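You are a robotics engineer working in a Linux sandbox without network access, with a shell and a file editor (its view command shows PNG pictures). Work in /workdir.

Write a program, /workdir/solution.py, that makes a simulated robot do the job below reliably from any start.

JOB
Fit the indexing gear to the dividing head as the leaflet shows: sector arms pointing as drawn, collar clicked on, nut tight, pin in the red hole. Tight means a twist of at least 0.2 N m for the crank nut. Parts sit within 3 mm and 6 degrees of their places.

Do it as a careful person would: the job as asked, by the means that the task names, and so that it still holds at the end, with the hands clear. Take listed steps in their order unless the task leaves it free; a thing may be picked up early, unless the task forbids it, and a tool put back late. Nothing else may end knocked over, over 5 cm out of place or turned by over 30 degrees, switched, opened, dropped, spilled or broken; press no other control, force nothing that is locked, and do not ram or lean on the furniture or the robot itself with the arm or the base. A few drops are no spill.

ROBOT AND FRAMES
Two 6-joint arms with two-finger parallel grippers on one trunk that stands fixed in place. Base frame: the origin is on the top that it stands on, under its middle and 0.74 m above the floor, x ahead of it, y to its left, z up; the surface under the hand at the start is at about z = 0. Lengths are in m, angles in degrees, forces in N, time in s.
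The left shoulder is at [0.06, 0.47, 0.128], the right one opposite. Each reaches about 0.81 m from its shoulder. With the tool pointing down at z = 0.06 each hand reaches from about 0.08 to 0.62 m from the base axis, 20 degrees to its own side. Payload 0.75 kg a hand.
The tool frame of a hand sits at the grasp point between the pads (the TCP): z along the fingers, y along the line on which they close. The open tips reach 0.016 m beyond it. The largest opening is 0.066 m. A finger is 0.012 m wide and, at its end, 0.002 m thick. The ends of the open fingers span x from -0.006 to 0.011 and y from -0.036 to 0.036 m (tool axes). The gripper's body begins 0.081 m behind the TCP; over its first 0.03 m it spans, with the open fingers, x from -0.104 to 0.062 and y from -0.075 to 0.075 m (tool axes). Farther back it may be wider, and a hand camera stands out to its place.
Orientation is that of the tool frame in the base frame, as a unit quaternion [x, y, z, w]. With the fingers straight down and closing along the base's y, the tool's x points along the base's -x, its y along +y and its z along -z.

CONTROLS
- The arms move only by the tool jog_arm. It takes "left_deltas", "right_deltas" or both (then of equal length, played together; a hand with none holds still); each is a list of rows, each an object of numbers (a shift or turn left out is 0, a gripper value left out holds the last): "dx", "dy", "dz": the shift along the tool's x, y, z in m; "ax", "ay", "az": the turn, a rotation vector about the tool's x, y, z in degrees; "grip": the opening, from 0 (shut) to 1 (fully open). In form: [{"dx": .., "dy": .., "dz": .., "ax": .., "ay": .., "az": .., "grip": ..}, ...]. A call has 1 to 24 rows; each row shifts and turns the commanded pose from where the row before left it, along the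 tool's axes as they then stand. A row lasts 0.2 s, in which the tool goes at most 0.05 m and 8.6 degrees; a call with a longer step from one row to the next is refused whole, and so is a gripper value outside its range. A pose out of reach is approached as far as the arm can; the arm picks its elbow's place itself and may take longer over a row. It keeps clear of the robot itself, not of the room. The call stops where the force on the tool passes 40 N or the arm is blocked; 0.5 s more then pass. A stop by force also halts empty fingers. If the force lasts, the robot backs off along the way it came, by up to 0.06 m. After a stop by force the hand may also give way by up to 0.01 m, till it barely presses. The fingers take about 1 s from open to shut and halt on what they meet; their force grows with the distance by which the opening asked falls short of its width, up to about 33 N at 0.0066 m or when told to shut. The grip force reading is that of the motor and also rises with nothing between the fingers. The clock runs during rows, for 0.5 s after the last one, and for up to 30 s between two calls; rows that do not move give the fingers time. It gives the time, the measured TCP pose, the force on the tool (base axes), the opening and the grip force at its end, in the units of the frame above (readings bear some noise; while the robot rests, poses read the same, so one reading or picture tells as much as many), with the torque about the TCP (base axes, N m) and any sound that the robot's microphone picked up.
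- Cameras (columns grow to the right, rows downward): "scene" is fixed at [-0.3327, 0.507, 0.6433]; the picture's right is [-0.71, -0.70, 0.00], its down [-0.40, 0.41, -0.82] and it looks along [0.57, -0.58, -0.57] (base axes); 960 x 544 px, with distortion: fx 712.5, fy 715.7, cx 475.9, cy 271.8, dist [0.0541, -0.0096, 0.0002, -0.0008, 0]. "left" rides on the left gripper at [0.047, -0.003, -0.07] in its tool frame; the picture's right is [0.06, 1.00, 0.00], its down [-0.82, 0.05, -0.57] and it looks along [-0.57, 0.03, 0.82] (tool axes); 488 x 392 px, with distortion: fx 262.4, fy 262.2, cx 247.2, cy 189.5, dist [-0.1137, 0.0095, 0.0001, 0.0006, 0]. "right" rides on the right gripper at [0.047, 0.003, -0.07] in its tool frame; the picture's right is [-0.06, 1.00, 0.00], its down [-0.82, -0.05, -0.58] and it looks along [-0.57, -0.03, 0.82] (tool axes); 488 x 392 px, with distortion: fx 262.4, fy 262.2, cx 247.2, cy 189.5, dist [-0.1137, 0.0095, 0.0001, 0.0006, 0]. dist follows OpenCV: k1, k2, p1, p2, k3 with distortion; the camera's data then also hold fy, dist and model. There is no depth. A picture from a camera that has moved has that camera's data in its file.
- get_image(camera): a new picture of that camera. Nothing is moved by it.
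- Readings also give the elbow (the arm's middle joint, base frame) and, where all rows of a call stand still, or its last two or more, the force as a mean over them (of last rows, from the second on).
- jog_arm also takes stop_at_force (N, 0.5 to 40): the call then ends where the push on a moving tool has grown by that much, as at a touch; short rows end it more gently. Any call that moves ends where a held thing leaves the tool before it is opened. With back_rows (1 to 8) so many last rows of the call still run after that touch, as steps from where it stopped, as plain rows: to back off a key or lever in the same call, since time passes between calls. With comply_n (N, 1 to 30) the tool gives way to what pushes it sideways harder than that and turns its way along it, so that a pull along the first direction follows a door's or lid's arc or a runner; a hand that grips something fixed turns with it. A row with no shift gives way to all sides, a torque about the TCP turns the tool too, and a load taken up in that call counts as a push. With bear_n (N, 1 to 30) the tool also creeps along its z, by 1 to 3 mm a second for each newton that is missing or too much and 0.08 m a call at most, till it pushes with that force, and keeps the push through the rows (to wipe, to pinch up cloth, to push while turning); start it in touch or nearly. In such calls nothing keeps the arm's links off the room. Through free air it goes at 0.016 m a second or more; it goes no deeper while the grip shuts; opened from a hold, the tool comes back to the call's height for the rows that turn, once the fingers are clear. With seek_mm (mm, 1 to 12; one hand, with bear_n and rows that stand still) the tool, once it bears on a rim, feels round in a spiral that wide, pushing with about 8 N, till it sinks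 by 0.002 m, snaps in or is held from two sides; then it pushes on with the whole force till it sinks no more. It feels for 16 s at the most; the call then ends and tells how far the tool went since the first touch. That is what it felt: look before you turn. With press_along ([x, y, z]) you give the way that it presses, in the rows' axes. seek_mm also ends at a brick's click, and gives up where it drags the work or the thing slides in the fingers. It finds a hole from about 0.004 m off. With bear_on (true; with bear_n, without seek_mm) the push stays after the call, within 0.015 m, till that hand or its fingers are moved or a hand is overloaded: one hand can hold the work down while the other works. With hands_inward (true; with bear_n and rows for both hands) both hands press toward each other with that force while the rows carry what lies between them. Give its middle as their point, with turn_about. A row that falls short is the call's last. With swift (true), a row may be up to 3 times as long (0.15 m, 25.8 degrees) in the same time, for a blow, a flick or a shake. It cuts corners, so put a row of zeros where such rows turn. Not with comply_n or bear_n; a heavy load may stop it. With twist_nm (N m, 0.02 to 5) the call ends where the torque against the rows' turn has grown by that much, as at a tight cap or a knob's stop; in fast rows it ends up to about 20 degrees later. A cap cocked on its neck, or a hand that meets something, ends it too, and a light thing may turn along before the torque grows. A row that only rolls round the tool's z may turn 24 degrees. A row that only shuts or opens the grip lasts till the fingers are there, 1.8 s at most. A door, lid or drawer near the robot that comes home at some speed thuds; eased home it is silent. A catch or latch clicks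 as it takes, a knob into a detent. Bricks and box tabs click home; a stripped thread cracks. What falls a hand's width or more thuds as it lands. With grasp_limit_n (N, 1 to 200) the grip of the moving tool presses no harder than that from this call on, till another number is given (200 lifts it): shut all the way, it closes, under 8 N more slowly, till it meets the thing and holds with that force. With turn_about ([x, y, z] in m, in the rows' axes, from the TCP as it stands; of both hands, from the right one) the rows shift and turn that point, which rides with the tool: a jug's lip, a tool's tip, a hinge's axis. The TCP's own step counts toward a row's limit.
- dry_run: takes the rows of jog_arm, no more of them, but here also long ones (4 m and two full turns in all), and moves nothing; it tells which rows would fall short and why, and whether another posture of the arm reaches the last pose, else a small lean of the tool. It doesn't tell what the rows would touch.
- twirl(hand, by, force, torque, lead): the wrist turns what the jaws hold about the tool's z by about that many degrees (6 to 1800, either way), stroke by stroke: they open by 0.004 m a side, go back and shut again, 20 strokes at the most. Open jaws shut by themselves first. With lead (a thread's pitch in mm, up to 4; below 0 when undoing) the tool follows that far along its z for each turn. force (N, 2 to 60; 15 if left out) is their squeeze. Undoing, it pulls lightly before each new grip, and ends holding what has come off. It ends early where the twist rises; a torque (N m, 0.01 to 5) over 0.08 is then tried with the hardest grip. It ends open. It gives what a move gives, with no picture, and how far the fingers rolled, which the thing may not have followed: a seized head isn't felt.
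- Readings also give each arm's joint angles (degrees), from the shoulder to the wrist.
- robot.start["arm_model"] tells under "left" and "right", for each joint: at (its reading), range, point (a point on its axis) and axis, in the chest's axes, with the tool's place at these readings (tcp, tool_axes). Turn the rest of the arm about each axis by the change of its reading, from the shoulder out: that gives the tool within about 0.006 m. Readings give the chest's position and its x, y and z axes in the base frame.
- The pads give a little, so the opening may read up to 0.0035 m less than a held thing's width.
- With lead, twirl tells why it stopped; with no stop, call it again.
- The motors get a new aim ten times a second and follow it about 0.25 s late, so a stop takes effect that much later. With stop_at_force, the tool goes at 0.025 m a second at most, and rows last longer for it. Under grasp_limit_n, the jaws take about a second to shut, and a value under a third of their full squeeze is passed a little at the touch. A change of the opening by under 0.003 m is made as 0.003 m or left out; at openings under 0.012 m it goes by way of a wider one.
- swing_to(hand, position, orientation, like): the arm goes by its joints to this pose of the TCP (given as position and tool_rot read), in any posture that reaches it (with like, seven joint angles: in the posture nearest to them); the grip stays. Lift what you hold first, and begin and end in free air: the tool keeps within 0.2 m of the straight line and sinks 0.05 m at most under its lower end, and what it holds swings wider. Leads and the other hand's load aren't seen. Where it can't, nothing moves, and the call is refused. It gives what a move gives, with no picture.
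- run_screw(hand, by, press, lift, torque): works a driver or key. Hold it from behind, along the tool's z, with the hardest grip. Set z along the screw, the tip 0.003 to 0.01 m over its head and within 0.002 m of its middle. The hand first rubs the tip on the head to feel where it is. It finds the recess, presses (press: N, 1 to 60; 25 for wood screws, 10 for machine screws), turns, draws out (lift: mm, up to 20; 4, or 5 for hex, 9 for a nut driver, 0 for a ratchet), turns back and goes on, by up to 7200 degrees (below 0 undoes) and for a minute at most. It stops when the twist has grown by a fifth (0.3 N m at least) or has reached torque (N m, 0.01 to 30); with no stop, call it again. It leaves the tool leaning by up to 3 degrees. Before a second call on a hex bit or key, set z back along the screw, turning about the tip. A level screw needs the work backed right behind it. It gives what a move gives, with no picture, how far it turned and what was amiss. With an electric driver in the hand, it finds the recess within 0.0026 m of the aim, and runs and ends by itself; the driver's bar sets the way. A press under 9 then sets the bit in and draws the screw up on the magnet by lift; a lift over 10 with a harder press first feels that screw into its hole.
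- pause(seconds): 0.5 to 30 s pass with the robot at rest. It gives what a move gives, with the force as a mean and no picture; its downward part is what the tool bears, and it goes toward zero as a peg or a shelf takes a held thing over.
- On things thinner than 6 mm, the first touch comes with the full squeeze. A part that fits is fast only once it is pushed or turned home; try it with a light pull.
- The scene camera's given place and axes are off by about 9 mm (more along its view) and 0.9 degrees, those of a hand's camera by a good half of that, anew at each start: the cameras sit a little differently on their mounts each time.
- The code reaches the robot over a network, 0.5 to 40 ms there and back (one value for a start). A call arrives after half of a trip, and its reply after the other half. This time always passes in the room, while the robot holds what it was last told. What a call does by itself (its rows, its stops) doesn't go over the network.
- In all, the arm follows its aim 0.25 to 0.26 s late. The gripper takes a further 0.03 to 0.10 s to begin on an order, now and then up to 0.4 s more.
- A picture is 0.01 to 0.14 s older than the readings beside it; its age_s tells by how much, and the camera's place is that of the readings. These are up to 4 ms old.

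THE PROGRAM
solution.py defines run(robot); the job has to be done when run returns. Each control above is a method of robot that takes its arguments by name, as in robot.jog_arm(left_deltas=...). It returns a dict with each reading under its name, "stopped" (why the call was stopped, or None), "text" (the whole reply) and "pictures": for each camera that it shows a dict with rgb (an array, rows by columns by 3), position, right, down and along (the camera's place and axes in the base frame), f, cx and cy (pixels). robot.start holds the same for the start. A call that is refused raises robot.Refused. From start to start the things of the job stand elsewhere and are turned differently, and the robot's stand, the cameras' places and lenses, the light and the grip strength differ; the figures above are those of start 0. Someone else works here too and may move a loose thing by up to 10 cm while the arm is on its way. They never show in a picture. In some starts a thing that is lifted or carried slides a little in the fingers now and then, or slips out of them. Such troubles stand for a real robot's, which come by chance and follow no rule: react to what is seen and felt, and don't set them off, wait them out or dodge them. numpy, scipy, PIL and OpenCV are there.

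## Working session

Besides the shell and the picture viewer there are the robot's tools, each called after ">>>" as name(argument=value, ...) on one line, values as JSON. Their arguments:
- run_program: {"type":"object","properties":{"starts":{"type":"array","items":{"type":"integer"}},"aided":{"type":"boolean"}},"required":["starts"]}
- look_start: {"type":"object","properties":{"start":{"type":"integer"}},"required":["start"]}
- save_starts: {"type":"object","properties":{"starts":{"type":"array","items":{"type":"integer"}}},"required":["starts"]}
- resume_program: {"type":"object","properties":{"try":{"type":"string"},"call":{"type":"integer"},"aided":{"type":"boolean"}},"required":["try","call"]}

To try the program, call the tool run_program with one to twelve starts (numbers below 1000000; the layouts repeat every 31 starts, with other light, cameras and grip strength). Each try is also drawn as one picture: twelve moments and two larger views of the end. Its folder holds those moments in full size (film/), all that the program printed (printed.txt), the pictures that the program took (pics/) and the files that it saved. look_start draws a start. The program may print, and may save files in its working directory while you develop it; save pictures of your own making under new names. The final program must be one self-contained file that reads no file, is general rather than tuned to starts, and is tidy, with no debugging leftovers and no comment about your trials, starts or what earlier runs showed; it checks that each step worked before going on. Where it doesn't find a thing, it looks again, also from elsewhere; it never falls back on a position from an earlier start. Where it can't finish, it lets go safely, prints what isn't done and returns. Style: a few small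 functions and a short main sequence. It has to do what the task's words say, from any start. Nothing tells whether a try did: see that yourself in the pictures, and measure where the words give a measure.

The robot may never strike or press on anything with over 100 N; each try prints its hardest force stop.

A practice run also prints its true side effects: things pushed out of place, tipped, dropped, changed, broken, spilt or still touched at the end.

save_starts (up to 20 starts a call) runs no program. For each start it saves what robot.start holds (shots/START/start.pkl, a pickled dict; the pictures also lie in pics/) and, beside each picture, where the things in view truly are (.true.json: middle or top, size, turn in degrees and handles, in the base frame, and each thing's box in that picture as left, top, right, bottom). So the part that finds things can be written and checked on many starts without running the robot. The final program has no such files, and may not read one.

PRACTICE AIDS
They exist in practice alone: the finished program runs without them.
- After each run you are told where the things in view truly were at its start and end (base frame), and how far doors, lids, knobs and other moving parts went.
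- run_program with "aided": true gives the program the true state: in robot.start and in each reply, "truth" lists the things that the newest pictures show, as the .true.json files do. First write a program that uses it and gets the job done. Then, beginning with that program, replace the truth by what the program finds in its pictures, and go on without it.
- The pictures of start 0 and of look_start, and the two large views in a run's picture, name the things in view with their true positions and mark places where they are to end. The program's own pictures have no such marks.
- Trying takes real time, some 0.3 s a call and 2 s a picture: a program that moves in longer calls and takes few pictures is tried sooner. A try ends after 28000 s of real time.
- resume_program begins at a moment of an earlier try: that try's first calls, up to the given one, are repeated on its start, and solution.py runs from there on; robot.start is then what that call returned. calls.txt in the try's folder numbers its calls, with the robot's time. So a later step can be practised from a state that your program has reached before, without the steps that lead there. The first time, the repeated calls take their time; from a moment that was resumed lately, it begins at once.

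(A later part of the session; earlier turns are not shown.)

```bash
cd /workdir && cat > dev/lib0.py <<'E'
import numpy as np, pickle
from scipy.spatial.transform import Rotation as Rot
DOWN=np.diag([-1.,1,-1])
def Rz(d): return Rot.from_euler('z',d,degrees=True).as_matrix()
def Ry(d): return Rot.from_euler('y',d,degrees=True).as_matrix()
def Rx(d): return Rot.from_euler('x',d,degrees=True).as_matrix()
def ik(h,p,R):
    s=-1 if h=='left' else 1
    w=np.array(p)-0.1997*R[:,2]-[0.06,-s*0.47,0.128]
    q1=np.degrees(np.arctan2(w[1],w[0]));r=np.hypot(w[0],w[1]);d=np.linalg.norm(w)
    a,b=0.30585,0.3
    c=(d*d-a*a-b*b)/(2*a*b)
    if abs(c)>1: return None
    e=np.arccos(c)
    q2=np.degrees(np.arctan2(r,w[2])-np.arctan2(b*np.sin(e),a+b*np.cos(e)))-11.226
    q4=np.degrees(e)+11.226
    q5,q6,q7=Rot.from_matrix((Rz(q1)@Ry(q2+q4)).T@R).as_euler('ZYZ',degrees=True)
    return np.array([s*q1,q2,0,q4,s*q5,q6,s*q7])
class Arm:
    def __init__(s,robot,h):
        s.r=robot;s.h=h;s.upd(robot.start);s.cp=s.p.copy();s.cR=s.R.copy()
    def upd(s,o):
        s.o=o;s.p=np.array(o[s.h+'_position']);s.R=Rot.from_quat(o[s.h+'_tool_rot']).as_matrix()
    def grip(s,g,**kw):
        o=s.r.jog_arm(**{s.h+'_deltas':[dict(grip=g)]},**kw);s.upd(o);print('grip',g,o[s.h+'_gripper_width'],o[s.h+'_finger_force']);return o
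    def go(s,p,R,**kw):
        p=np.array(p,float)
        q=ik(s.h,p,R)
        if q is None or q[3]<25 or q[5]>124 or abs(q[6])>172:
            print('unreachable',p,q);return
        rv=Rot.from_matrix(s.cR.T@R).as_rotvec()
        n=int(max(np.linalg.norm(p-s.cp)/0.04,np.degrees(np.linalg.norm(rv))/8))+1
        rows=[];Rc=s.cR
        for i in range(n):
            d=Rc.T@(p-s.cp)/n;a=np.degrees(rv)/n
            rows.append(dict(dx=d[0],dy=d[1],dz=d[2],ax=a[0],ay=a[1],az=a[2]));Rc=Rc@Rot.from_rotvec(rv/n).as_matrix()
        o=s.r.jog_arm(**{s.h+'_deltas':rows},**kw);s.upd(o);s.cp=p;s.cR=R
        print(s.h,'go',np.round(p,3),'err mm',np.round((s.p-p)*1e3,1),'rot',np.round(np.degrees(Rot.from_matrix(s.R@R.T).as_rotvec()),2),o['stopped'],o[s.h+'_wrist_force'],np.round(o[s.h+'_joint angles']-q,1))
        return o
E
cp dev/lib0.py solution.py; cat >> solution.py <<'E'
def run(robot):
    L=Arm(robot,'left');R=Arm(robot,'right')
    def look(A,pt,dist,tilt,yaw=0):
        Rm=Rz(yaw)@Ry(-tilt)@DOWN
        c=np.array(pt)-dist*(Rm@np.array([-0.57,0,0.82]))
        if A.go(c-Rm@np.array([0.047,0,-0.07]),Rm):
            o=robot.get_image(camera=A.h)
    R.go([0.3,-0.3,0.25],DOWN)
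    for z,x,y in [(0.185,0.56,0.19),(0.185,0.56,0.09),(0.115,0.51,0.09),(0.115,0.51,0.19),(0.045,0.457,0.14)]:
            look(L,[x,y,z],0.15,19,-10)
    L.go([0.3,0.05,0.2],DOWN)
    look(L,[0.56,0.0,0.185],0.16,25,-25)
    L.go([0.3,0.35,0.25],DOWN)
    for z,x,y in [(0.185,0.56,-0.105),(0.185,0.56,-0.005),(0.115,0.51,-0.005),(0.115,0.51,-0.105),(0.045,0.457,-0.055)]:
            look(R,[x,y,z],0.15,19,10)
    look(R,[0.457,-0.055,0.045],0.125,19,0)
    R.go([0.3,0,0.2],DOWN)
    look(R,[0.18,0,0.06],0.17,-10)
    look(R,[0.18,0,0.08],0.14,0,60)
    look(R,[0.18,0,0.08],0.13,30,90)
    R.go([0.3,-0.15,0.15],DOWN)
    look(R,[0.323,-0.137,0.02],0.12,0,0)
    look(R,[0.301,-0.214,0.02],0.12,0,0)
    R.go([0.3,-0.1,0.08],DOWN)
    look(R,[0.345,0.005,0.0],0.12,0,0)
    look(L,[0.275,0.201,0.027],0.13,0,0)
    look(L,[0.175,0.25,0.0],0.12,0,0)
    robot.get_image(camera='scene')
E
cat > dev/mont.py <<'E'
import sys,glob,cv2,numpy as np,os
# mont.py out cols scale rot files...
out,cols,sc,rot=sys.argv[1],int(sys.argv[2]),float(sys.argv[3]),int(sys.argv[4])
ims=[]
for f in sys.argv[5:]:
    im=cv2.imread(f)
    if rot: im=im[::-1,::-1]
    g=min(2.5,235/np.percentile(im,99.5))
    im=np.clip(im*g,0,255).astype(np.uint8)
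    im=cv2.resize(im,None,fx=sc,fy=sc,interpolation=cv2.INTER_CUBIC)
    cv2.putText(im,os.path.basename(f),(3,14),0,0.5,(0,255,255),1)
    ims.append(im)
H=max(i.shape[0] for i in ims);W=max(i.shape[1] for i in ims)
rows=(len(ims)+cols-1)//cols
M=np.zeros((rows*H,cols*W,3),np.uint8)
for k,i in enumerate(ims): M[k//cols*H:k//cols*H+i.shape[0],k%cols*W:k%cols*W+i.shape[1]]=i
cv2.imwrite(out,M)
E
```

```text
(no output)
```

>>> run_program(starts=[0], aided=true)

```text
start 0: the program ran to its end; ended at 36 s after 43 calls; force stops 0; side effects: none; picture: runs/005_start0/film.png
truly, at the start (base frame, m): index plate middle [0.275, 0.201, 0.027], turned -17.0 degrees; gold sector arm middle [0.323, -0.137, 0.022], turned -106.0 degrees; black sector arm middle [0.301, -0.214, 0.022], turned -106.0 degrees; index crank middle [0.345, 0.005, 0.004], turned 87.0 degrees; index pin middle [0.107, -0.005, 0.008], turned -148.0 degrees; spring collar middle [0.175, 0.25, 0.004], turned 20.0 degrees; crank nut middle [0.08, 0.123, 0.007], turned -113.0 degrees; arm rest middle [0.313, -0.172, 0.008], turned -106.0 degrees; disc rest middle [0.275, 0.201, 0.012], turned -52.0 degrees; leaflet middle [0.522, 0.043, 0.133], turned -88.0 degrees; pin block middle [0.11, -0.3, 0.015], turned -90.0 degrees
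truly, at the end (base frame, m): index plate middle [0.275, 0.201, 0.027], turned -17.0 degrees; gold sector arm middle [0.323, -0.137, 0.022], turned -106.0 degrees; black sector arm middle [0.301, -0.214, 0.022], turned -106.0 degrees; index crank middle [0.345, 0.005, 0.004], turned 87.0 degrees; index pin middle [0.107, -0.005, 0.008], turned -148.0 degrees; spring collar middle [0.175, 0.25, 0.004], turned 20.0 degrees; crank nut middle [0.08, 0.123, 0.007], turned -113.0 degrees; disc rest middle [0.275, 0.201, 0.012], turned -52.0 degrees; arm rest middle [0.313, -0.172, 0.008], turned -106.0 degrees; leaflet middle [0.522, 0.043, 0.133], turned -88.0 degrees; pin block middle [0.11, -0.3, 0.015], turned -90.0 degrees
[-0.1 -0.5  0.  -0.1 -0.2  0.1 -0.3]
unreachable [0.50025343 0.02786028 0.22178631] None
left go [0.3  0.35 0.25] err mm [ 4.4 -2.7 -1.6] rot [-0.34  0.34 -0.23] None [9.7, -5.7, 3.6] [-0.2  1.1  0.  -0.6  0.4 -0.2 -0.4]
right go [ 0.507 -0.114  0.223] err mm [-0.3 -3.2  3.2] rot [ 0.78  0.12 -0.1 ] None [-17.8, -17.4, -10.8] [-0.5 -1.   0.   1.3  0.7 -0.6 -0.1]
unreachable [ 0.5071576  -0.01431754  0.22257811] None
right go [ 0.457 -0.014  0.153] err mm [-0.4 -0.6  3.8] rot [0.5  0.08 0.21] None [-17.2, -23.2, -6.4] [-0.1 -0.6  0.   0.4  0.4 -0.1 -0.3]
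right go [ 0.457 -0.114  0.153] err mm [  1.7   0.8 -13.1] rot [-0.83  1.02 -0.  ] None [14.3, 15.3, 1.7] [-0.2  1.7  0.  -0.5  0.3  0.2 -0.2]
right go [ 0.404 -0.064  0.083] err mm [ 2.  -1.1 10.1] rot [ 0.8  -0.35  0.02] None [0.9, 1.1, 6.1] [-0.3 -1.   0.  -0.2  0.5  0.3 -0.6]
right go [ 0.423 -0.055  0.068] err mm [-2.3  0.   5.7] rot [ 0.53 -0.    0.32] None [-10.3, -14.2, -1.7] [ 0.  -0.9  0.   0.5  0.4 -0.  -0.5]
right go [0.3 0.  0.2] err mm [-0.7 -2.8  4.4] rot [ 0.34 -0.69  0.23] None [-10.9, -23.0, -9.1] [ 0.2 -1.6  0.   2.1 -0.5 -1.1 -0.2]
right go [0.143 0.    0.137] err mm [  3.1  -0.4 -12.3] rot [-1.61 -0.36  0.03] None [6.1, 20.8, 1.3] [-0.1  1.5  0.  -0.  -0.7 -0.  -0.1]
right go [ 0.164 -0.028  0.125] err mm [  1.1  -0.3 -10.3] rot [-1.59  0.01 -0.51] None [4.9, 18.7, 1.1] [ 0.   1.5  0.  -0.4 -0.3  0.5  0.6]
right go [ 0.18  -0.042  0.098] err mm [-0.9 -0.4 -6.9] rot [-1.34  0.11  0.2 ] None [3.5, 13.0, -2.3] [ 0.3  1.   0.  -0.3 -1.1  0.5  0.9]
right go [ 0.3  -0.15  0.15] err mm [-1.6 -0.7  3.6] rot [ 0.69 -0.46  0.46] None [-8.6, -10.7, -4.6] [ 0.2 -1.   0.   0.6  0.  -0.4 -0.4]
right go [ 0.302 -0.137  0.048] err mm [2.6 0.2 8.9] rot [ 0.8  -0.57  0.  ] None [0.7, 0.3, 5.6] [-0.2 -1.1  0.  -0.2  0.   0.4 -0.3]
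right go [ 0.28  -0.214  0.048] err mm [ 1.4  2.1 -4.2] rot [-0.57  0.46  0.  ] None [8.0, 10.7, -2.4] [ 0.   1.2  0.  -0.8  0.1  0.2 -0.2]
right go [ 0.3  -0.1   0.08] err mm [ 0.2 -2.3  3.8] rot [ 0.69 -0.34 -0.11] None [-7.4, -12.2, -2.1] [-0.2 -1.1  0.   0.9  0.2 -0.6 -0.2]
right go [0.324 0.005 0.028] err mm [ 0.5 -4.2  3.6] rot [ 0.46 -0.23 -0.11] None [-9.0, -18.4, -1.1] [-0.3 -1.5  0.   2.1  0.1 -1.1 -0.3]
left go [0.248 0.201 0.064] err mm [ 0.2 -1.6  5.8] rot [-0.57 -0.23  0.  ] None [-1.9, 4.4, 3.5] [ 0.  -0.7  0.  -0.4  0.2  0.5 -0.2]
left go [0.154 0.25  0.028] err mm [ 2.8 -1.7  1.1] rot [0.46 0.11 0.11] None [5.2, -10.7, -3.0] [-0.5  0.6  0.  -1.  -0.1  0.8 -0.4]
```

```bash
cd /workdir && ls runs/005_start0/pics/*.png | tr '\n' ' '; F=$(ls runs/005_start0/pics/0*.png | grep -v 000_ | grep -v scene); python3 dev/mont.py dev/a.png 2 2 1 $(echo "$F" | head -4);  python3 dev/mont.py dev/b.png 2 2 1 $(echo "$F" | sed -n 5,8p); python3 dev/mont.py dev/c.png 2 2 1 $(echo "$F" | sed -n 9,12p); python3 dev/mont.py dev/d.png 2 2 1 $(echo "$F" | sed -n 13,18p)
```

```text
runs/005_start0/pics/000_left.png runs/005_start0/pics/000_right.png runs/005_start0/pics/000_scene.png runs/005_start0/pics/003_left.png runs/005_start0/pics/005_left.png runs/005_start0/pics/008_left.png runs/005_start0/pics/010_left.png runs/005_start0/pics/012_left.png runs/005_start0/pics/017_right.png runs/005_start0/pics/019_right.png runs/005_start0/pics/021_right.png runs/005_start0/pics/024_right.png runs/005_start0/pics/026_right.png runs/005_start0/pics/029_right.png runs/005_start0/pics/032_right.png runs/005_start0/pics/034_right.png runs/005_start0/pics/038_right.png runs/005_start0/pics/040_right.png runs/005_start0/pics/043_right.png runs/005_start0/pics/046_left.png runs/005_start0/pics/048_left.png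 runs/005_start0/pics/049_scene.png 
```

View /workdir/dev/a.png

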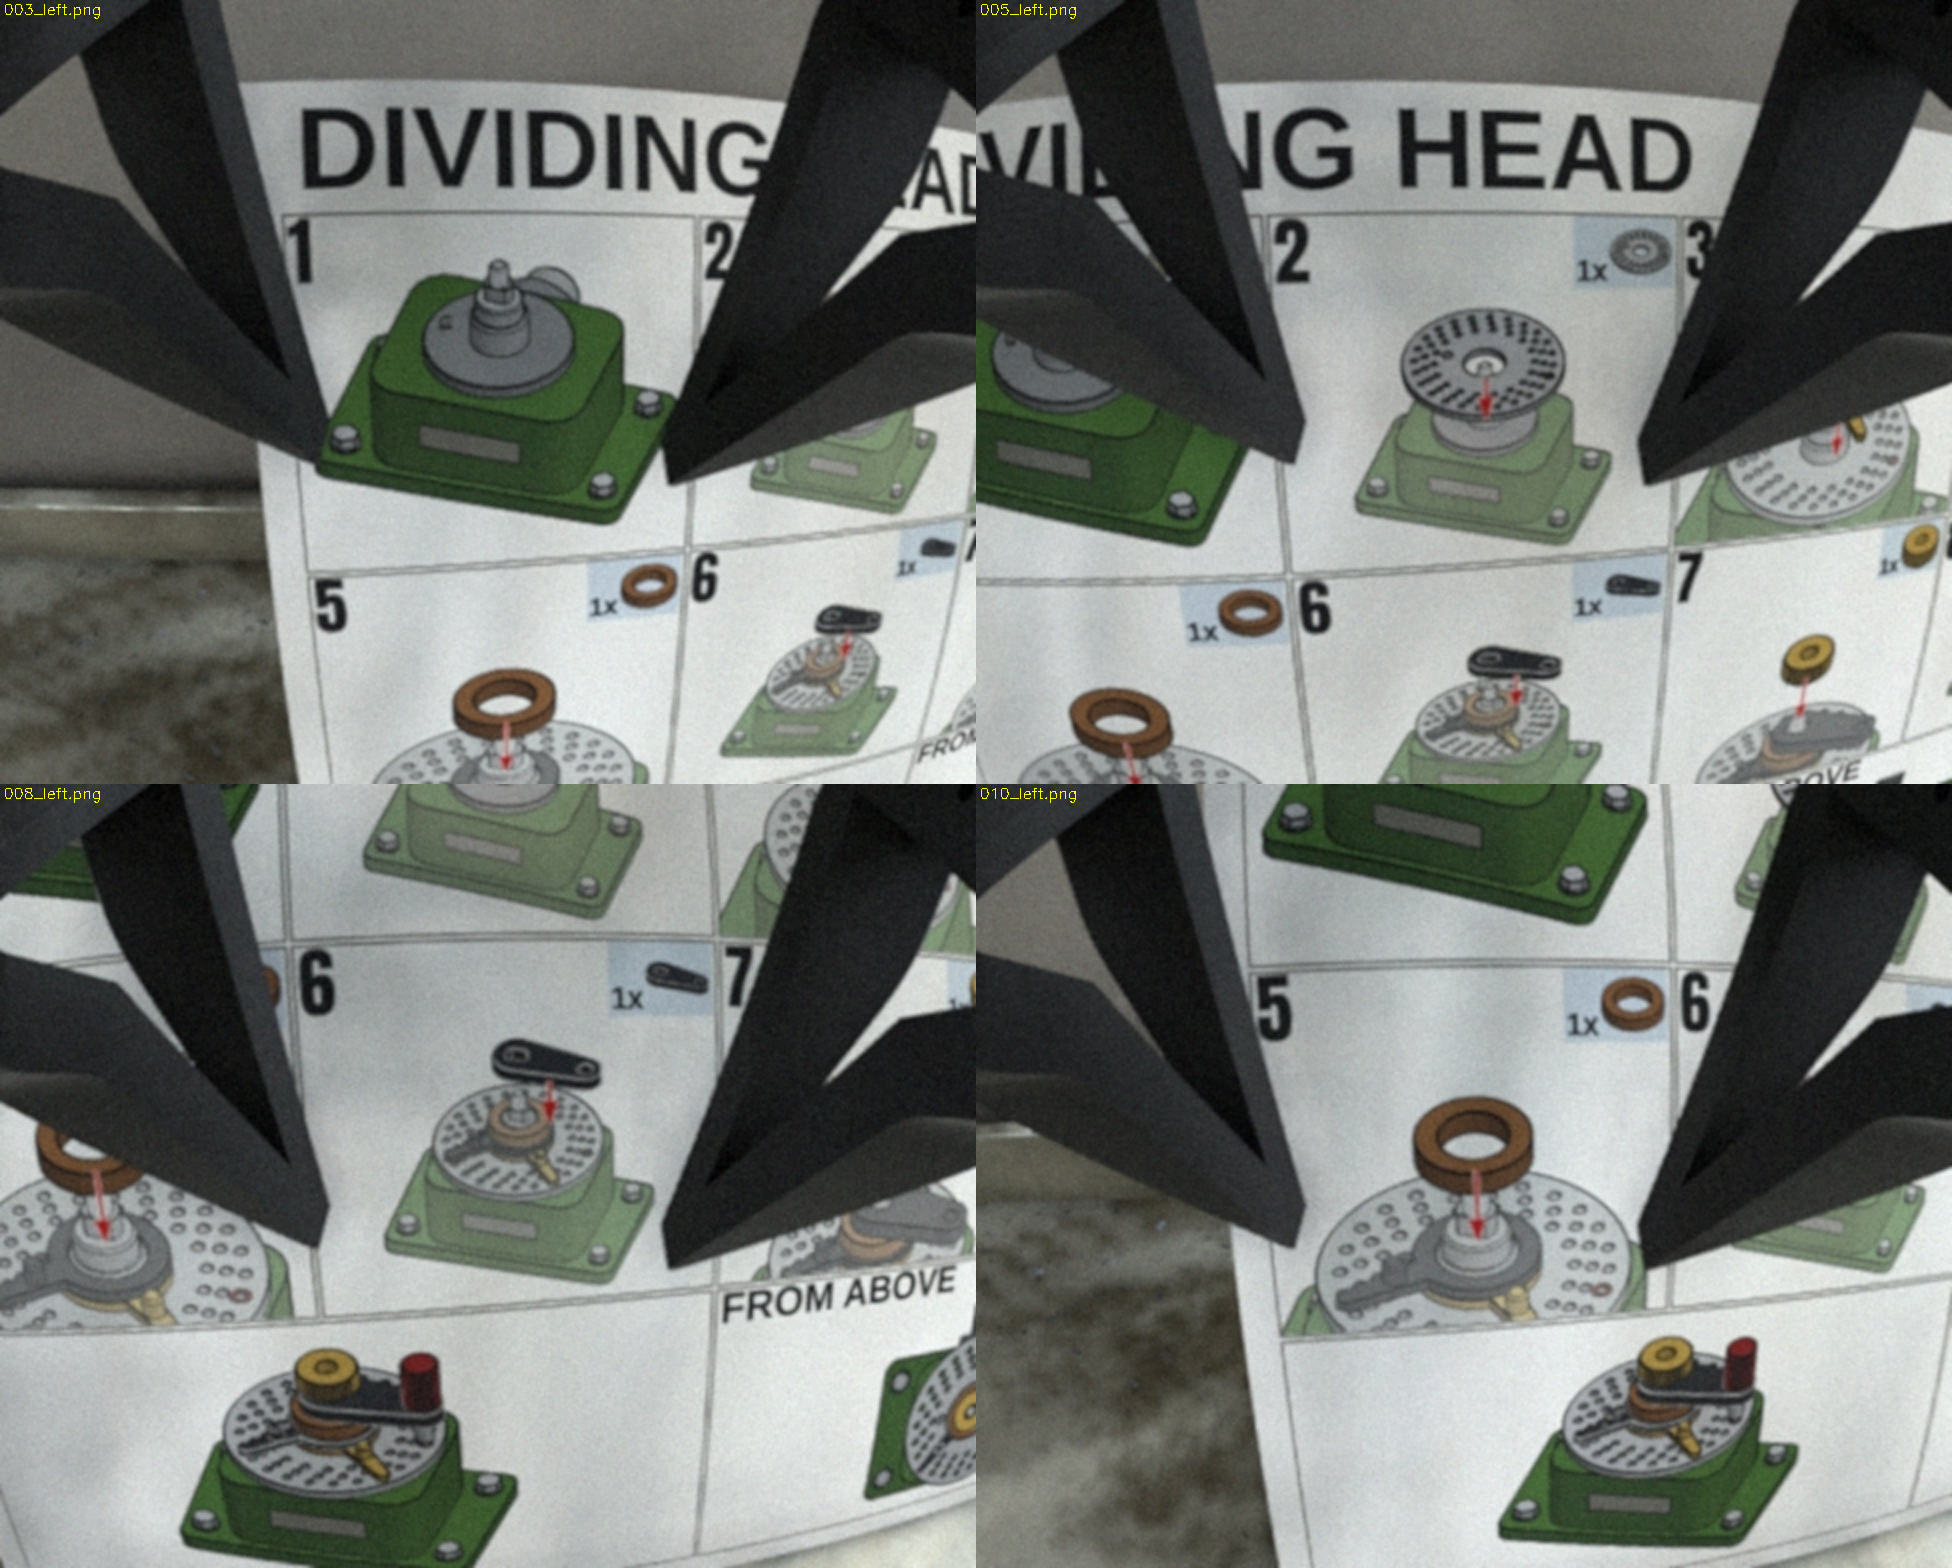

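View /workdir/dev/b.png

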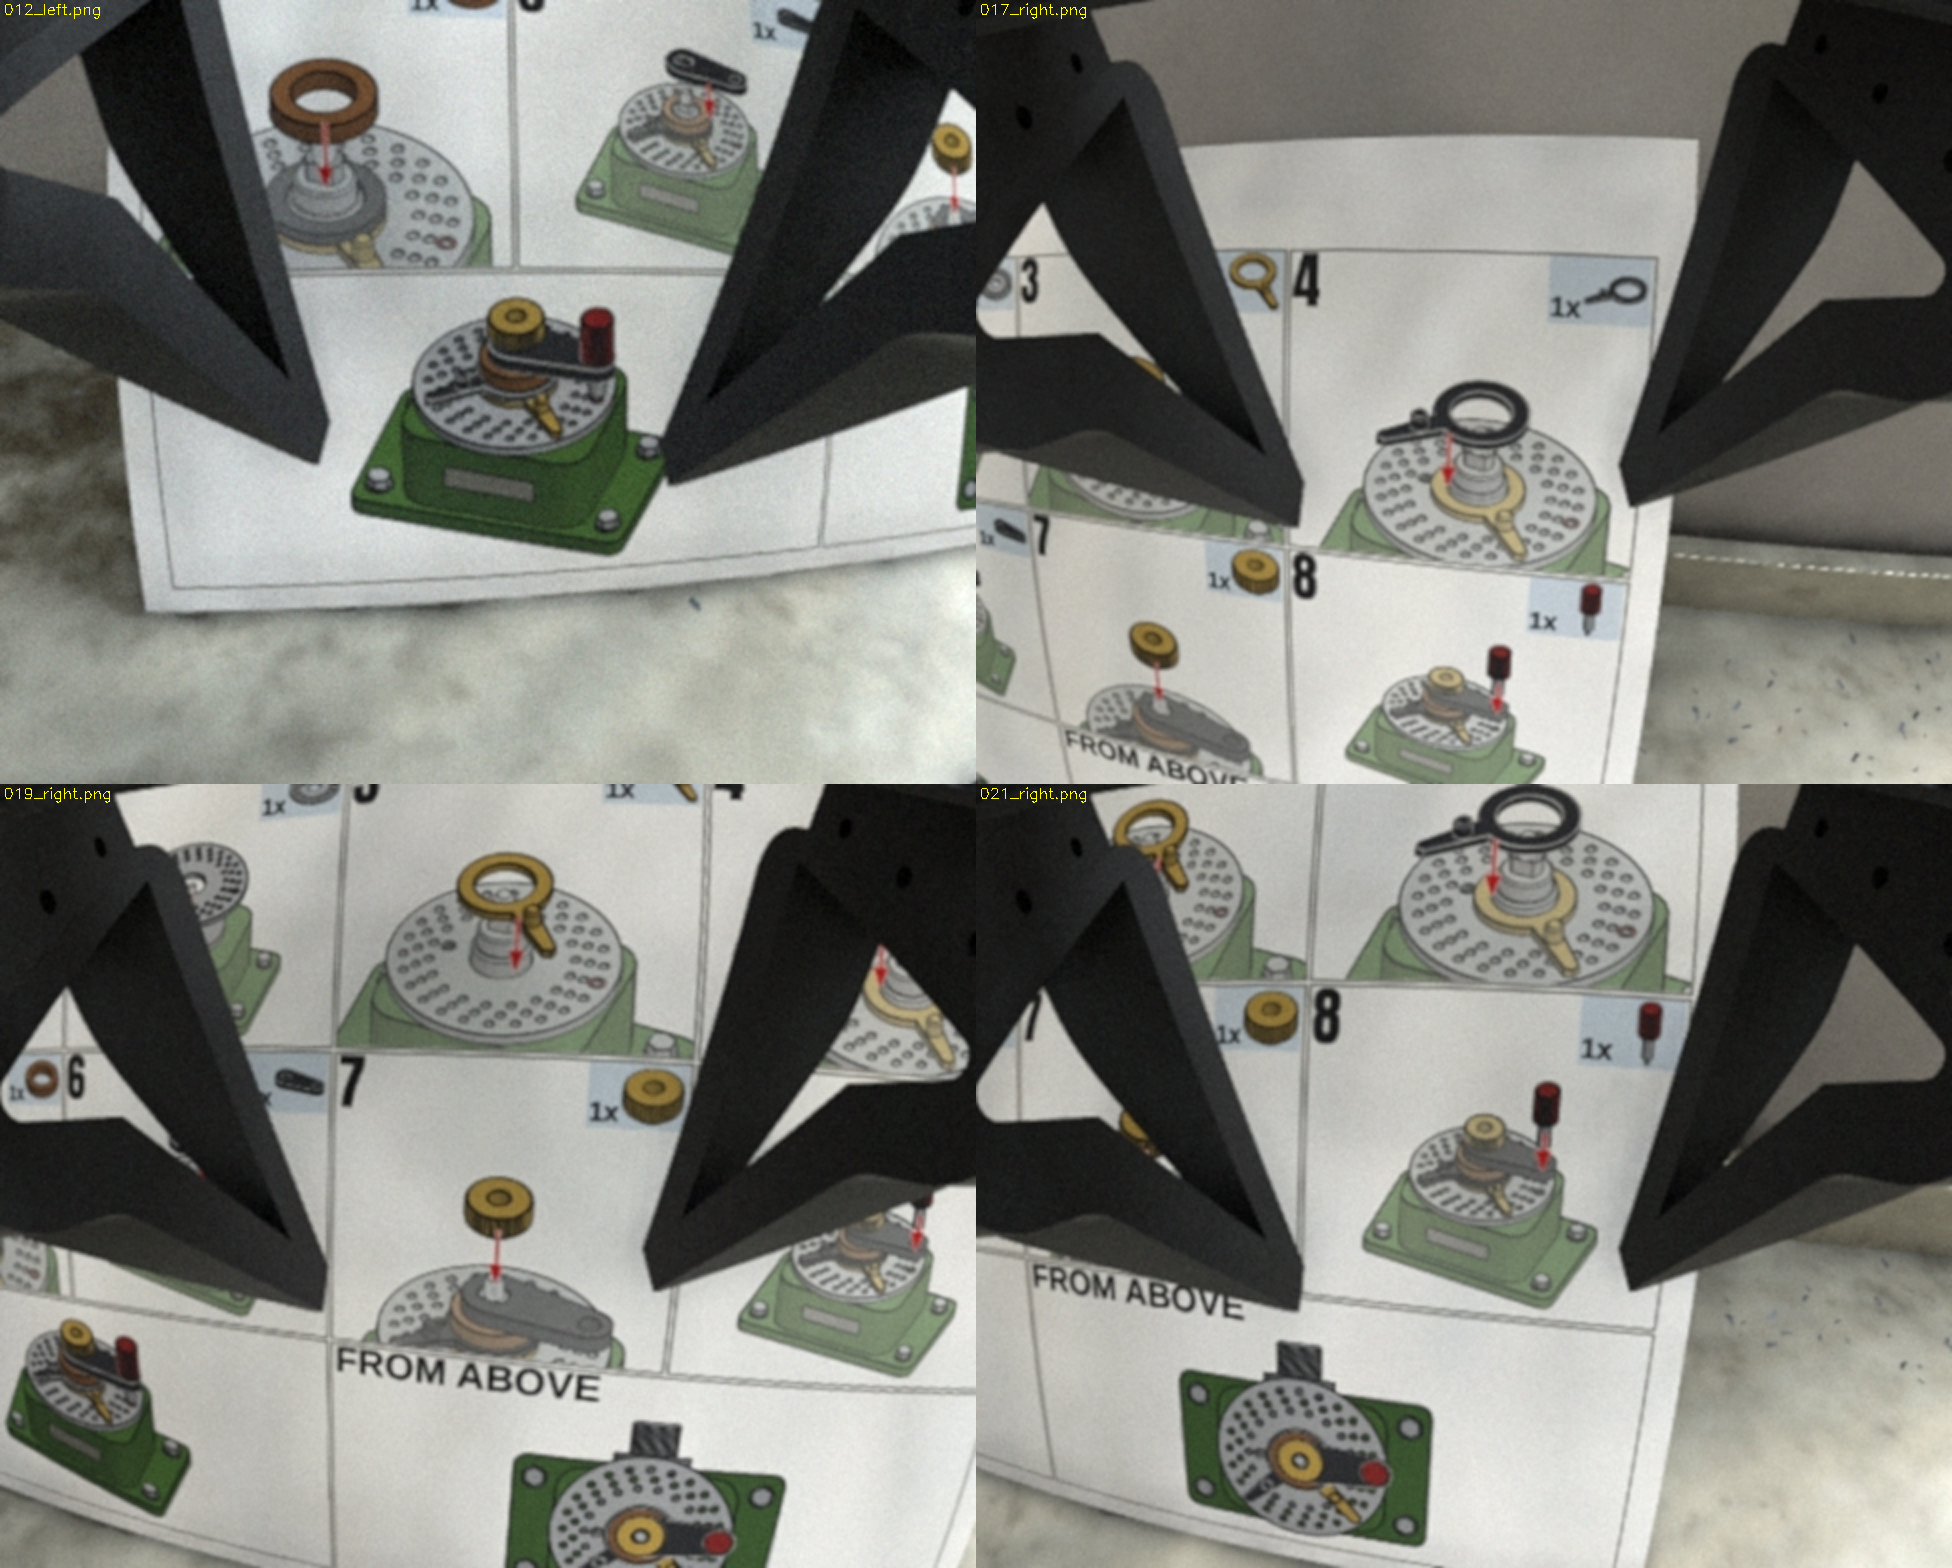

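View /workdir/dev/c.png

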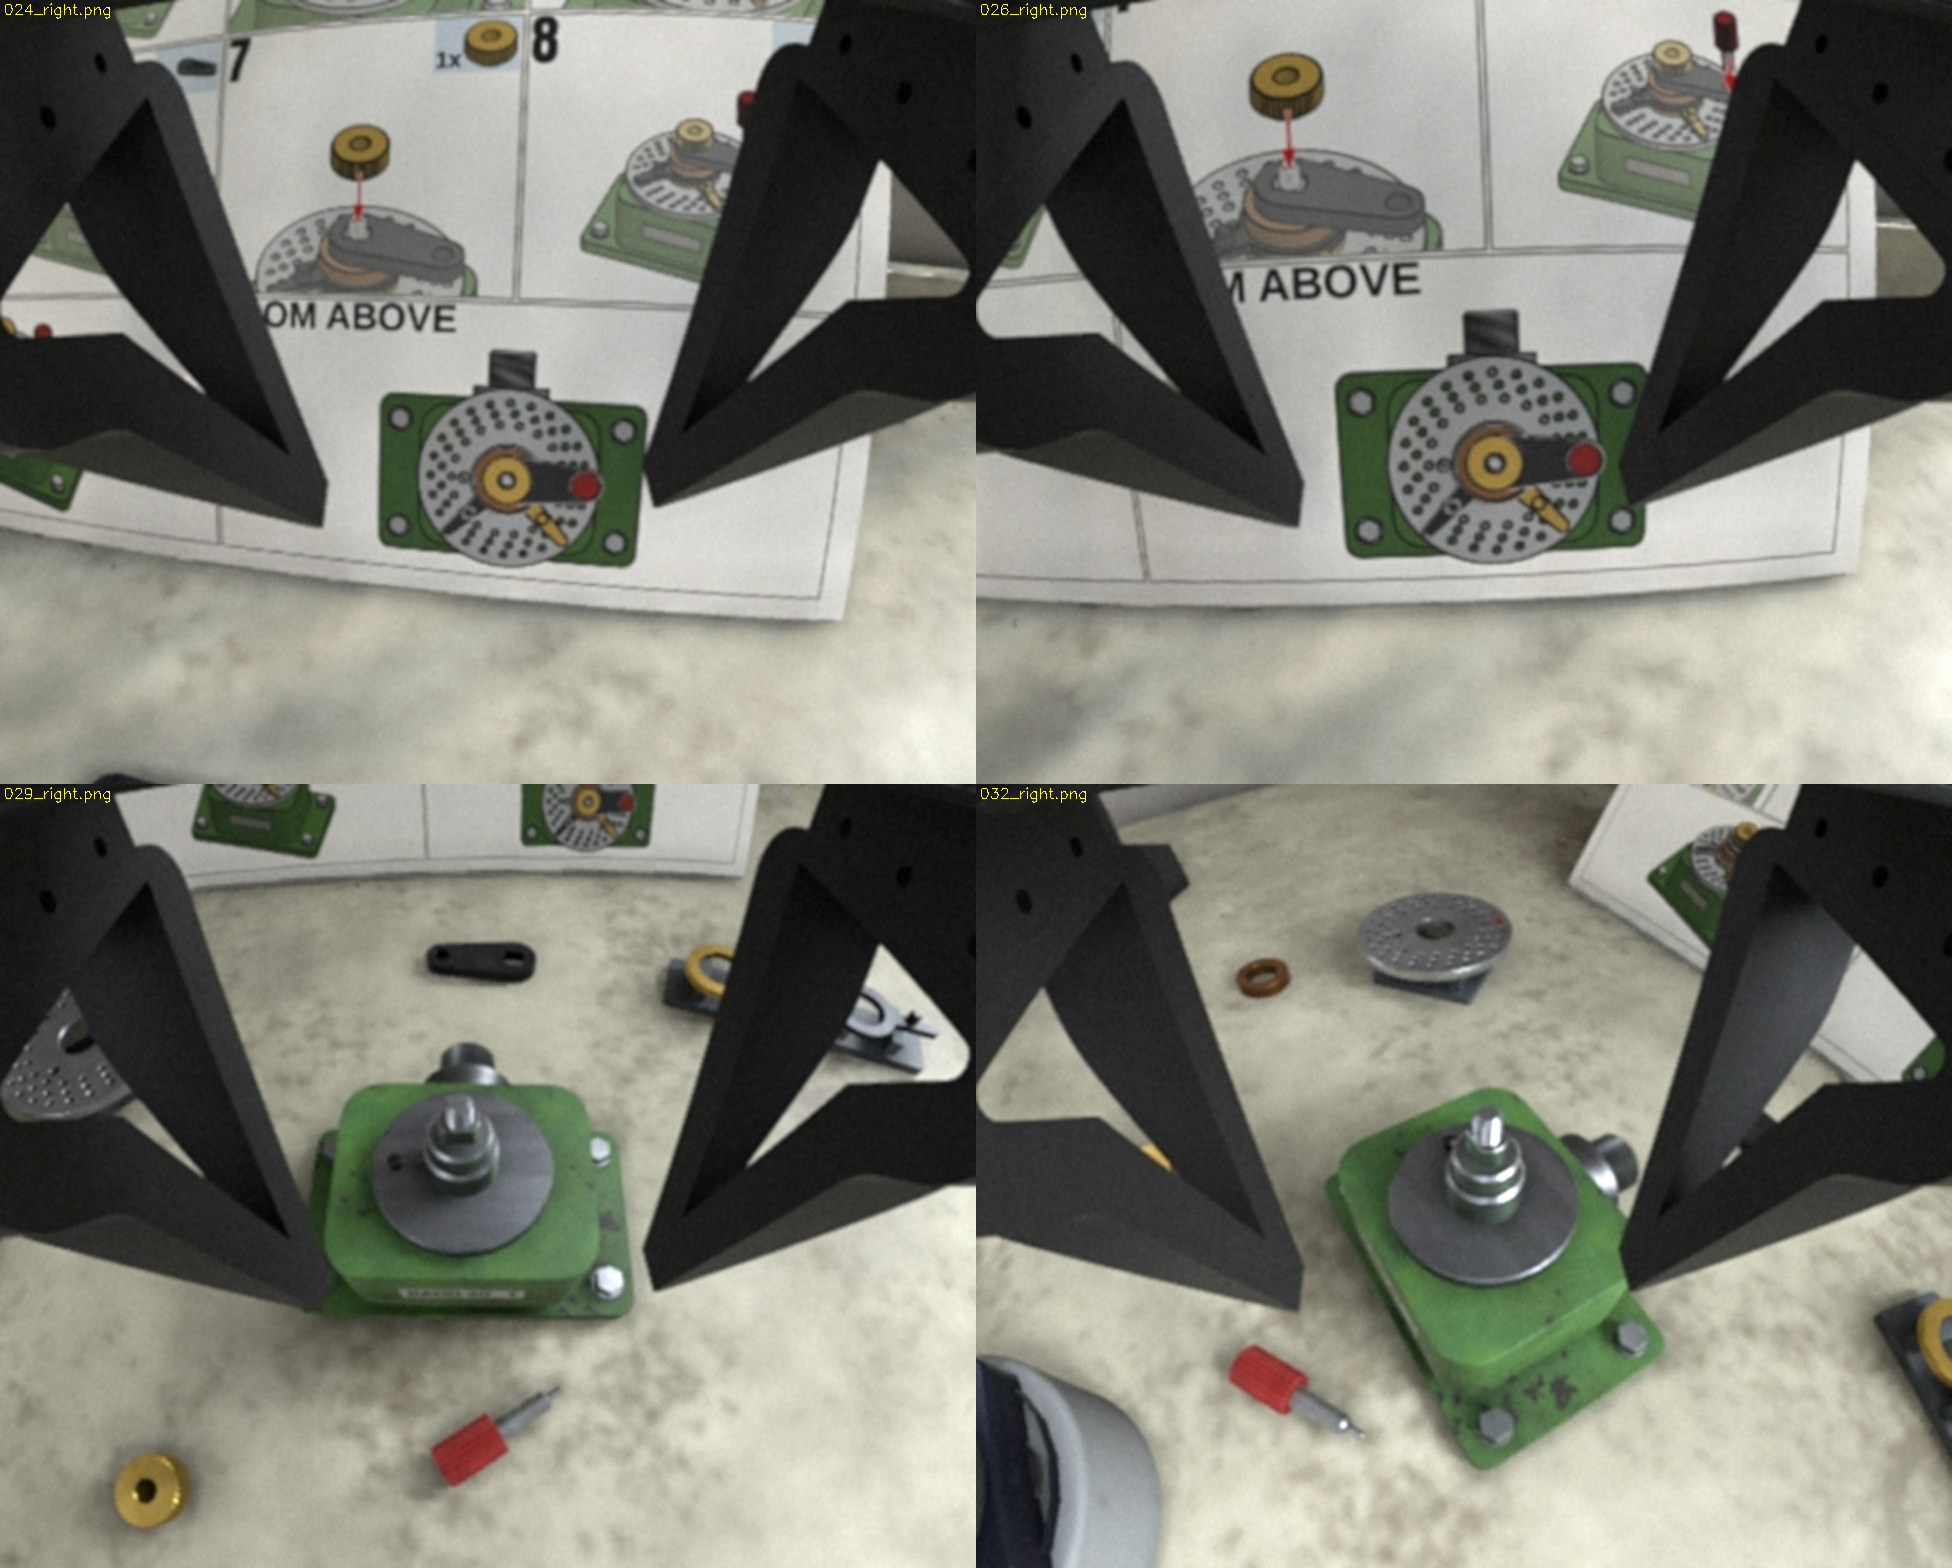

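```bash
cd /workdir && cat > dev/crop.py <<'E'
import sys,glob,cv2,numpy as np,os
# crop.py out cols scale x0 y0 x1 y1 files...   (rotated by 180 for viewing)
out,cols,sc=sys.argv[1],int(sys.argv[2]),float(sys.argv[3]);x0,y0,x1,y1=map(int,sys.argv[4:8])
ims=[]
for f in sys.argv[8:]:
    im=cv2.imread(f)[y0:y1,x0:x1]
    if 'scene' not in f and 'film' not in f: im=im[::-1,::-1]
    g=min(3,235/np.percentile(im,99.5))
    im=(255*np.clip(im*g/255,0,1)**0.8).astype(np.uint8)
    im=cv2.resize(im,None,fx=sc,fy=sc,interpolation=cv2.INTER_CUBIC)
    cv2.putText(im,f.split('/')[-3][:14]+' '+os.path.basename(f) if f.count('/')>=2 else f,(3,14),0,0.5,(0,255,255),1)
    ims.append(im)
H=max(i.shape[0] for i in ims);W=max(i.shape[1] for i in ims)
rows=(len(ims)+cols-1)//cols
M=np.zeros((rows*H,cols*W,3),np.uint8)
for k,i in enumerate(ims): M[k//cols*H:k//cols*H+i.shape[0],k%cols*W:k%cols*W+i.shape[1]]=i
cv2.imwrite(out,M)
E
P=runs/005_start0/pics; python3 dev/crop.py dev/d.png 3 2.8 130 80 360 310 $P/034_right.png $P/038_right.png $P/040_right.png $P/043_right.png $P/046_left.png $P/048_left.png
```

```text
(no output)
```

View /workdir/dev/d.png

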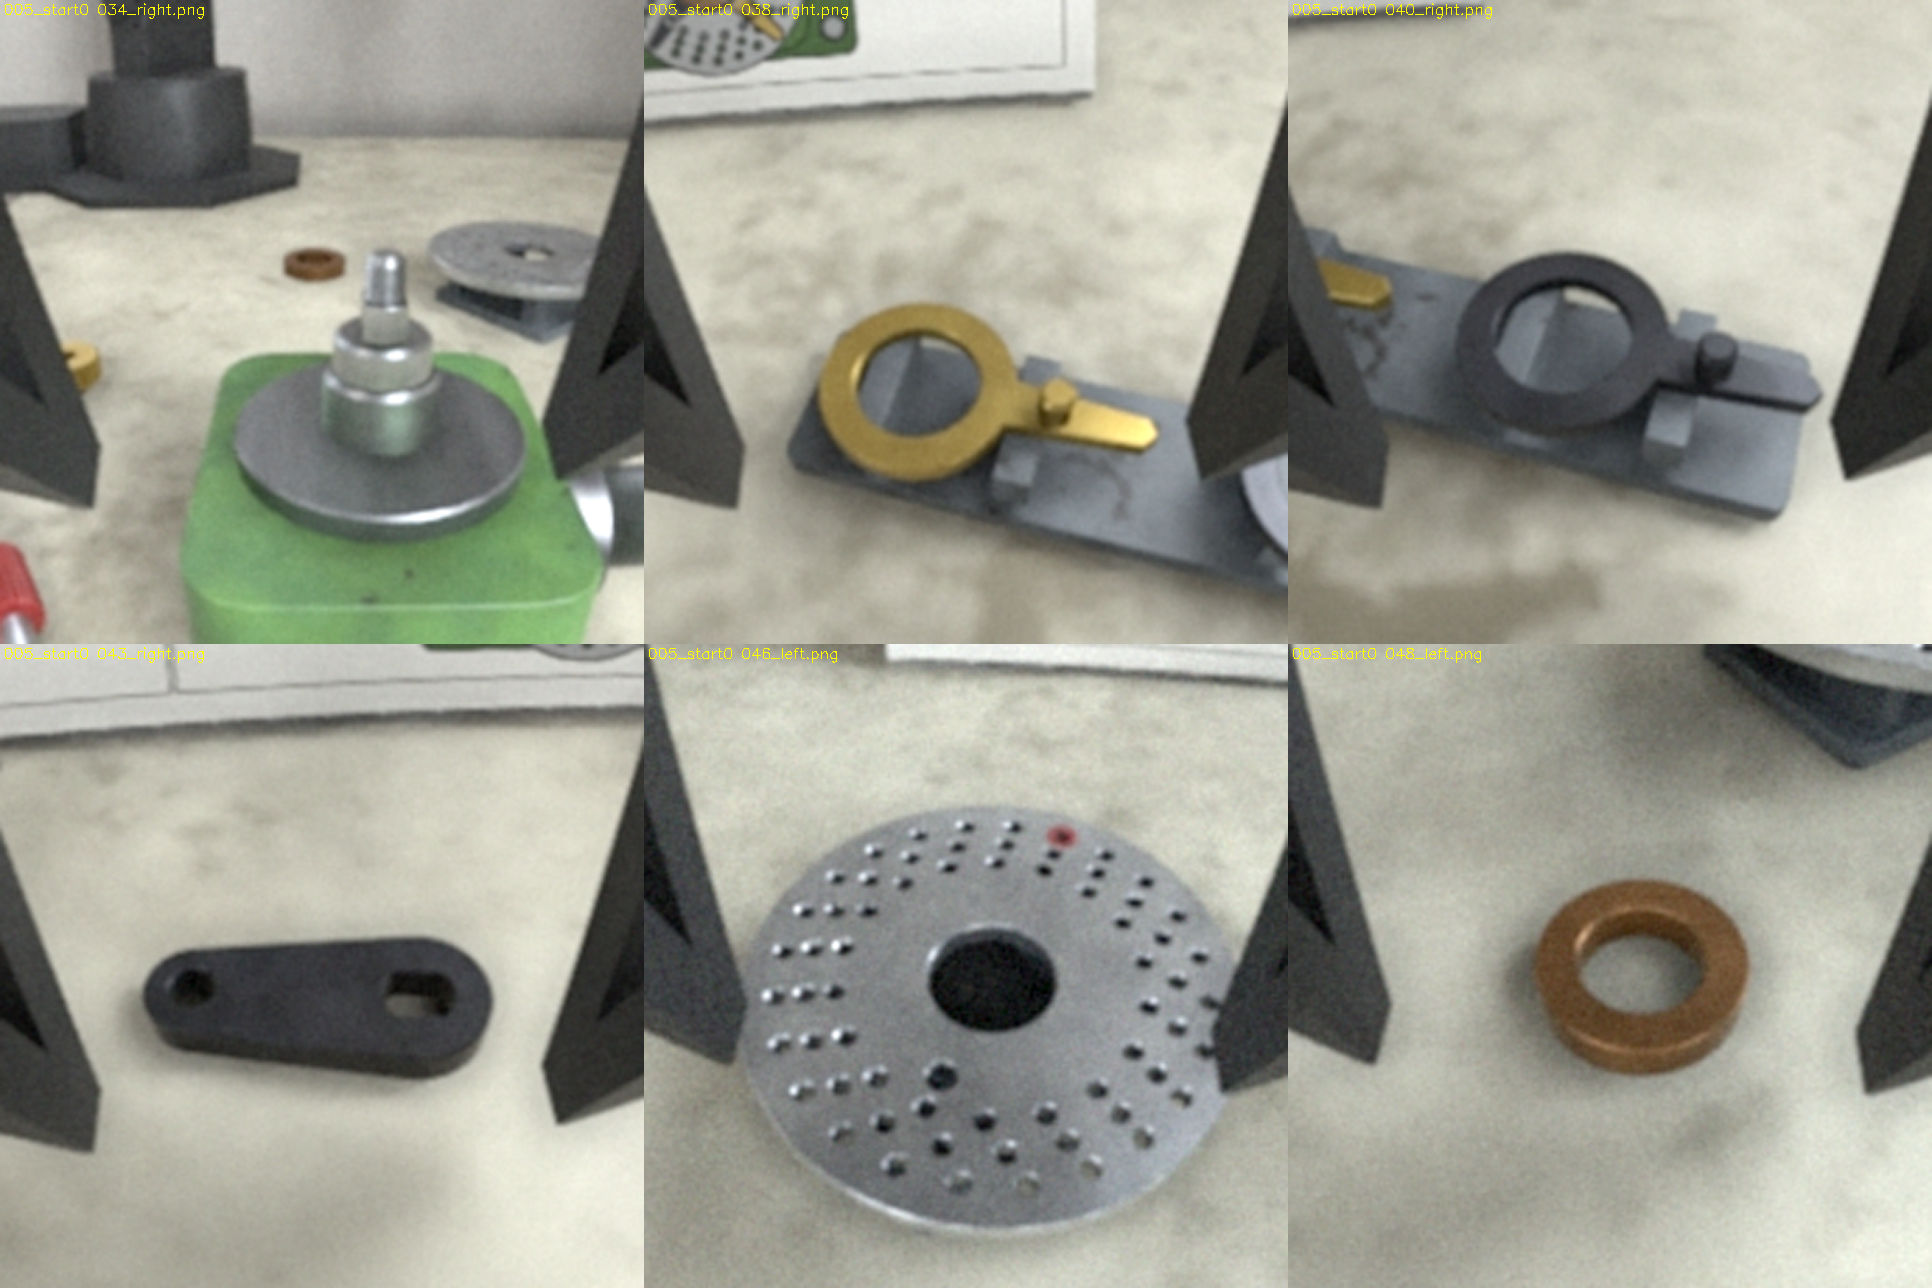

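```bash
cd /workdir && cat > dev/leaf.py <<'E'
import json,pickle,cv2,numpy as np
def proj(c,P):
    d=P-c['position'];x=d@c['right']/(d@c['along']);y=d@c['down']/(d@c['along'])
    k1,k2,p1,p2,k3=c['dist'];r=x*x+y*y;k=1+k1*r+k2*r*r
    return np.stack([c['f']*(x*k+2*p1*x*y+p2*(r+2*x*x))+c['cx'],c['fy']*(y*k+p1*(r+2*y*y)+2*p2*x*y)+c['cy']],-1)
out=[];tops=[]
for s in range(31):
    T={}
    for c in ['scene','left','right']:
        for t in json.load(open(f'shots/{s}/pics/000_{c}.true.json'))['things']: T[t['name']]=t
    st=pickle.load(open(f'shots/{s}/start.pkl','rb'))
    l=T.get('leaflet',dict(centre=[-0.175,0.17,0.133],yaw=95))
    a=np.radians(l['yaw']);u=np.array([np.cos(a),np.sin(a),0]);b=np.array([-np.sin(a),np.cos(a),0])*0.589+[0,0,0.808]
    U,V=np.meshgrid(np.linspace(0.04,0.16,240),np.linspace(-0.05,-0.17,240))
    P=np.array(l['centre'])+U[...,None]*u+V[...,None]*b
    c=st['pictures']['scene'];uv=proj(c,P).astype(np.float32)
    im=cv2.remap(c['rgb'],uv[...,0],uv[...,1],cv2.INTER_CUBIC);im=np.clip(im*(230/np.percentile(im,99)),0,255).astype(np.uint8)
    cv2.putText(im,str(s),(3,20),0,0.7,(255,0,0),2);out.append(im)
    Y,X=np.meshgrid(np.linspace(0.48,-0.48,480),np.linspace(0.46,-0.1,280))
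    uv=proj(c,np.stack([X,Y,0*X+0.01],-1)).astype(np.float32)
    im=cv2.remap(c['rgb'],uv[...,0],uv[...,1],cv2.INTER_LINEAR);im=np.clip(im*(230/np.percentile(im,99)),0,255).astype(np.uint8)
    cv2.putText(im,str(s),(3,20),0,0.7,(255,0,0),2);tops.append(im)
out.append(out[0]*0);tops.append(tops[0]*0)
cv2.imwrite('dev/a.png',np.vstack([np.hstack(out[i:i+8]) for i in range(0,32,8)])[...,::-1])
cv2.imwrite('dev/b.png',np.vstack([np.hstack(tops[i:i+4]) for i in range(4,32,4)])[...,::-1])
E
python3 dev/leaf.py
```

```text
(no output)
```

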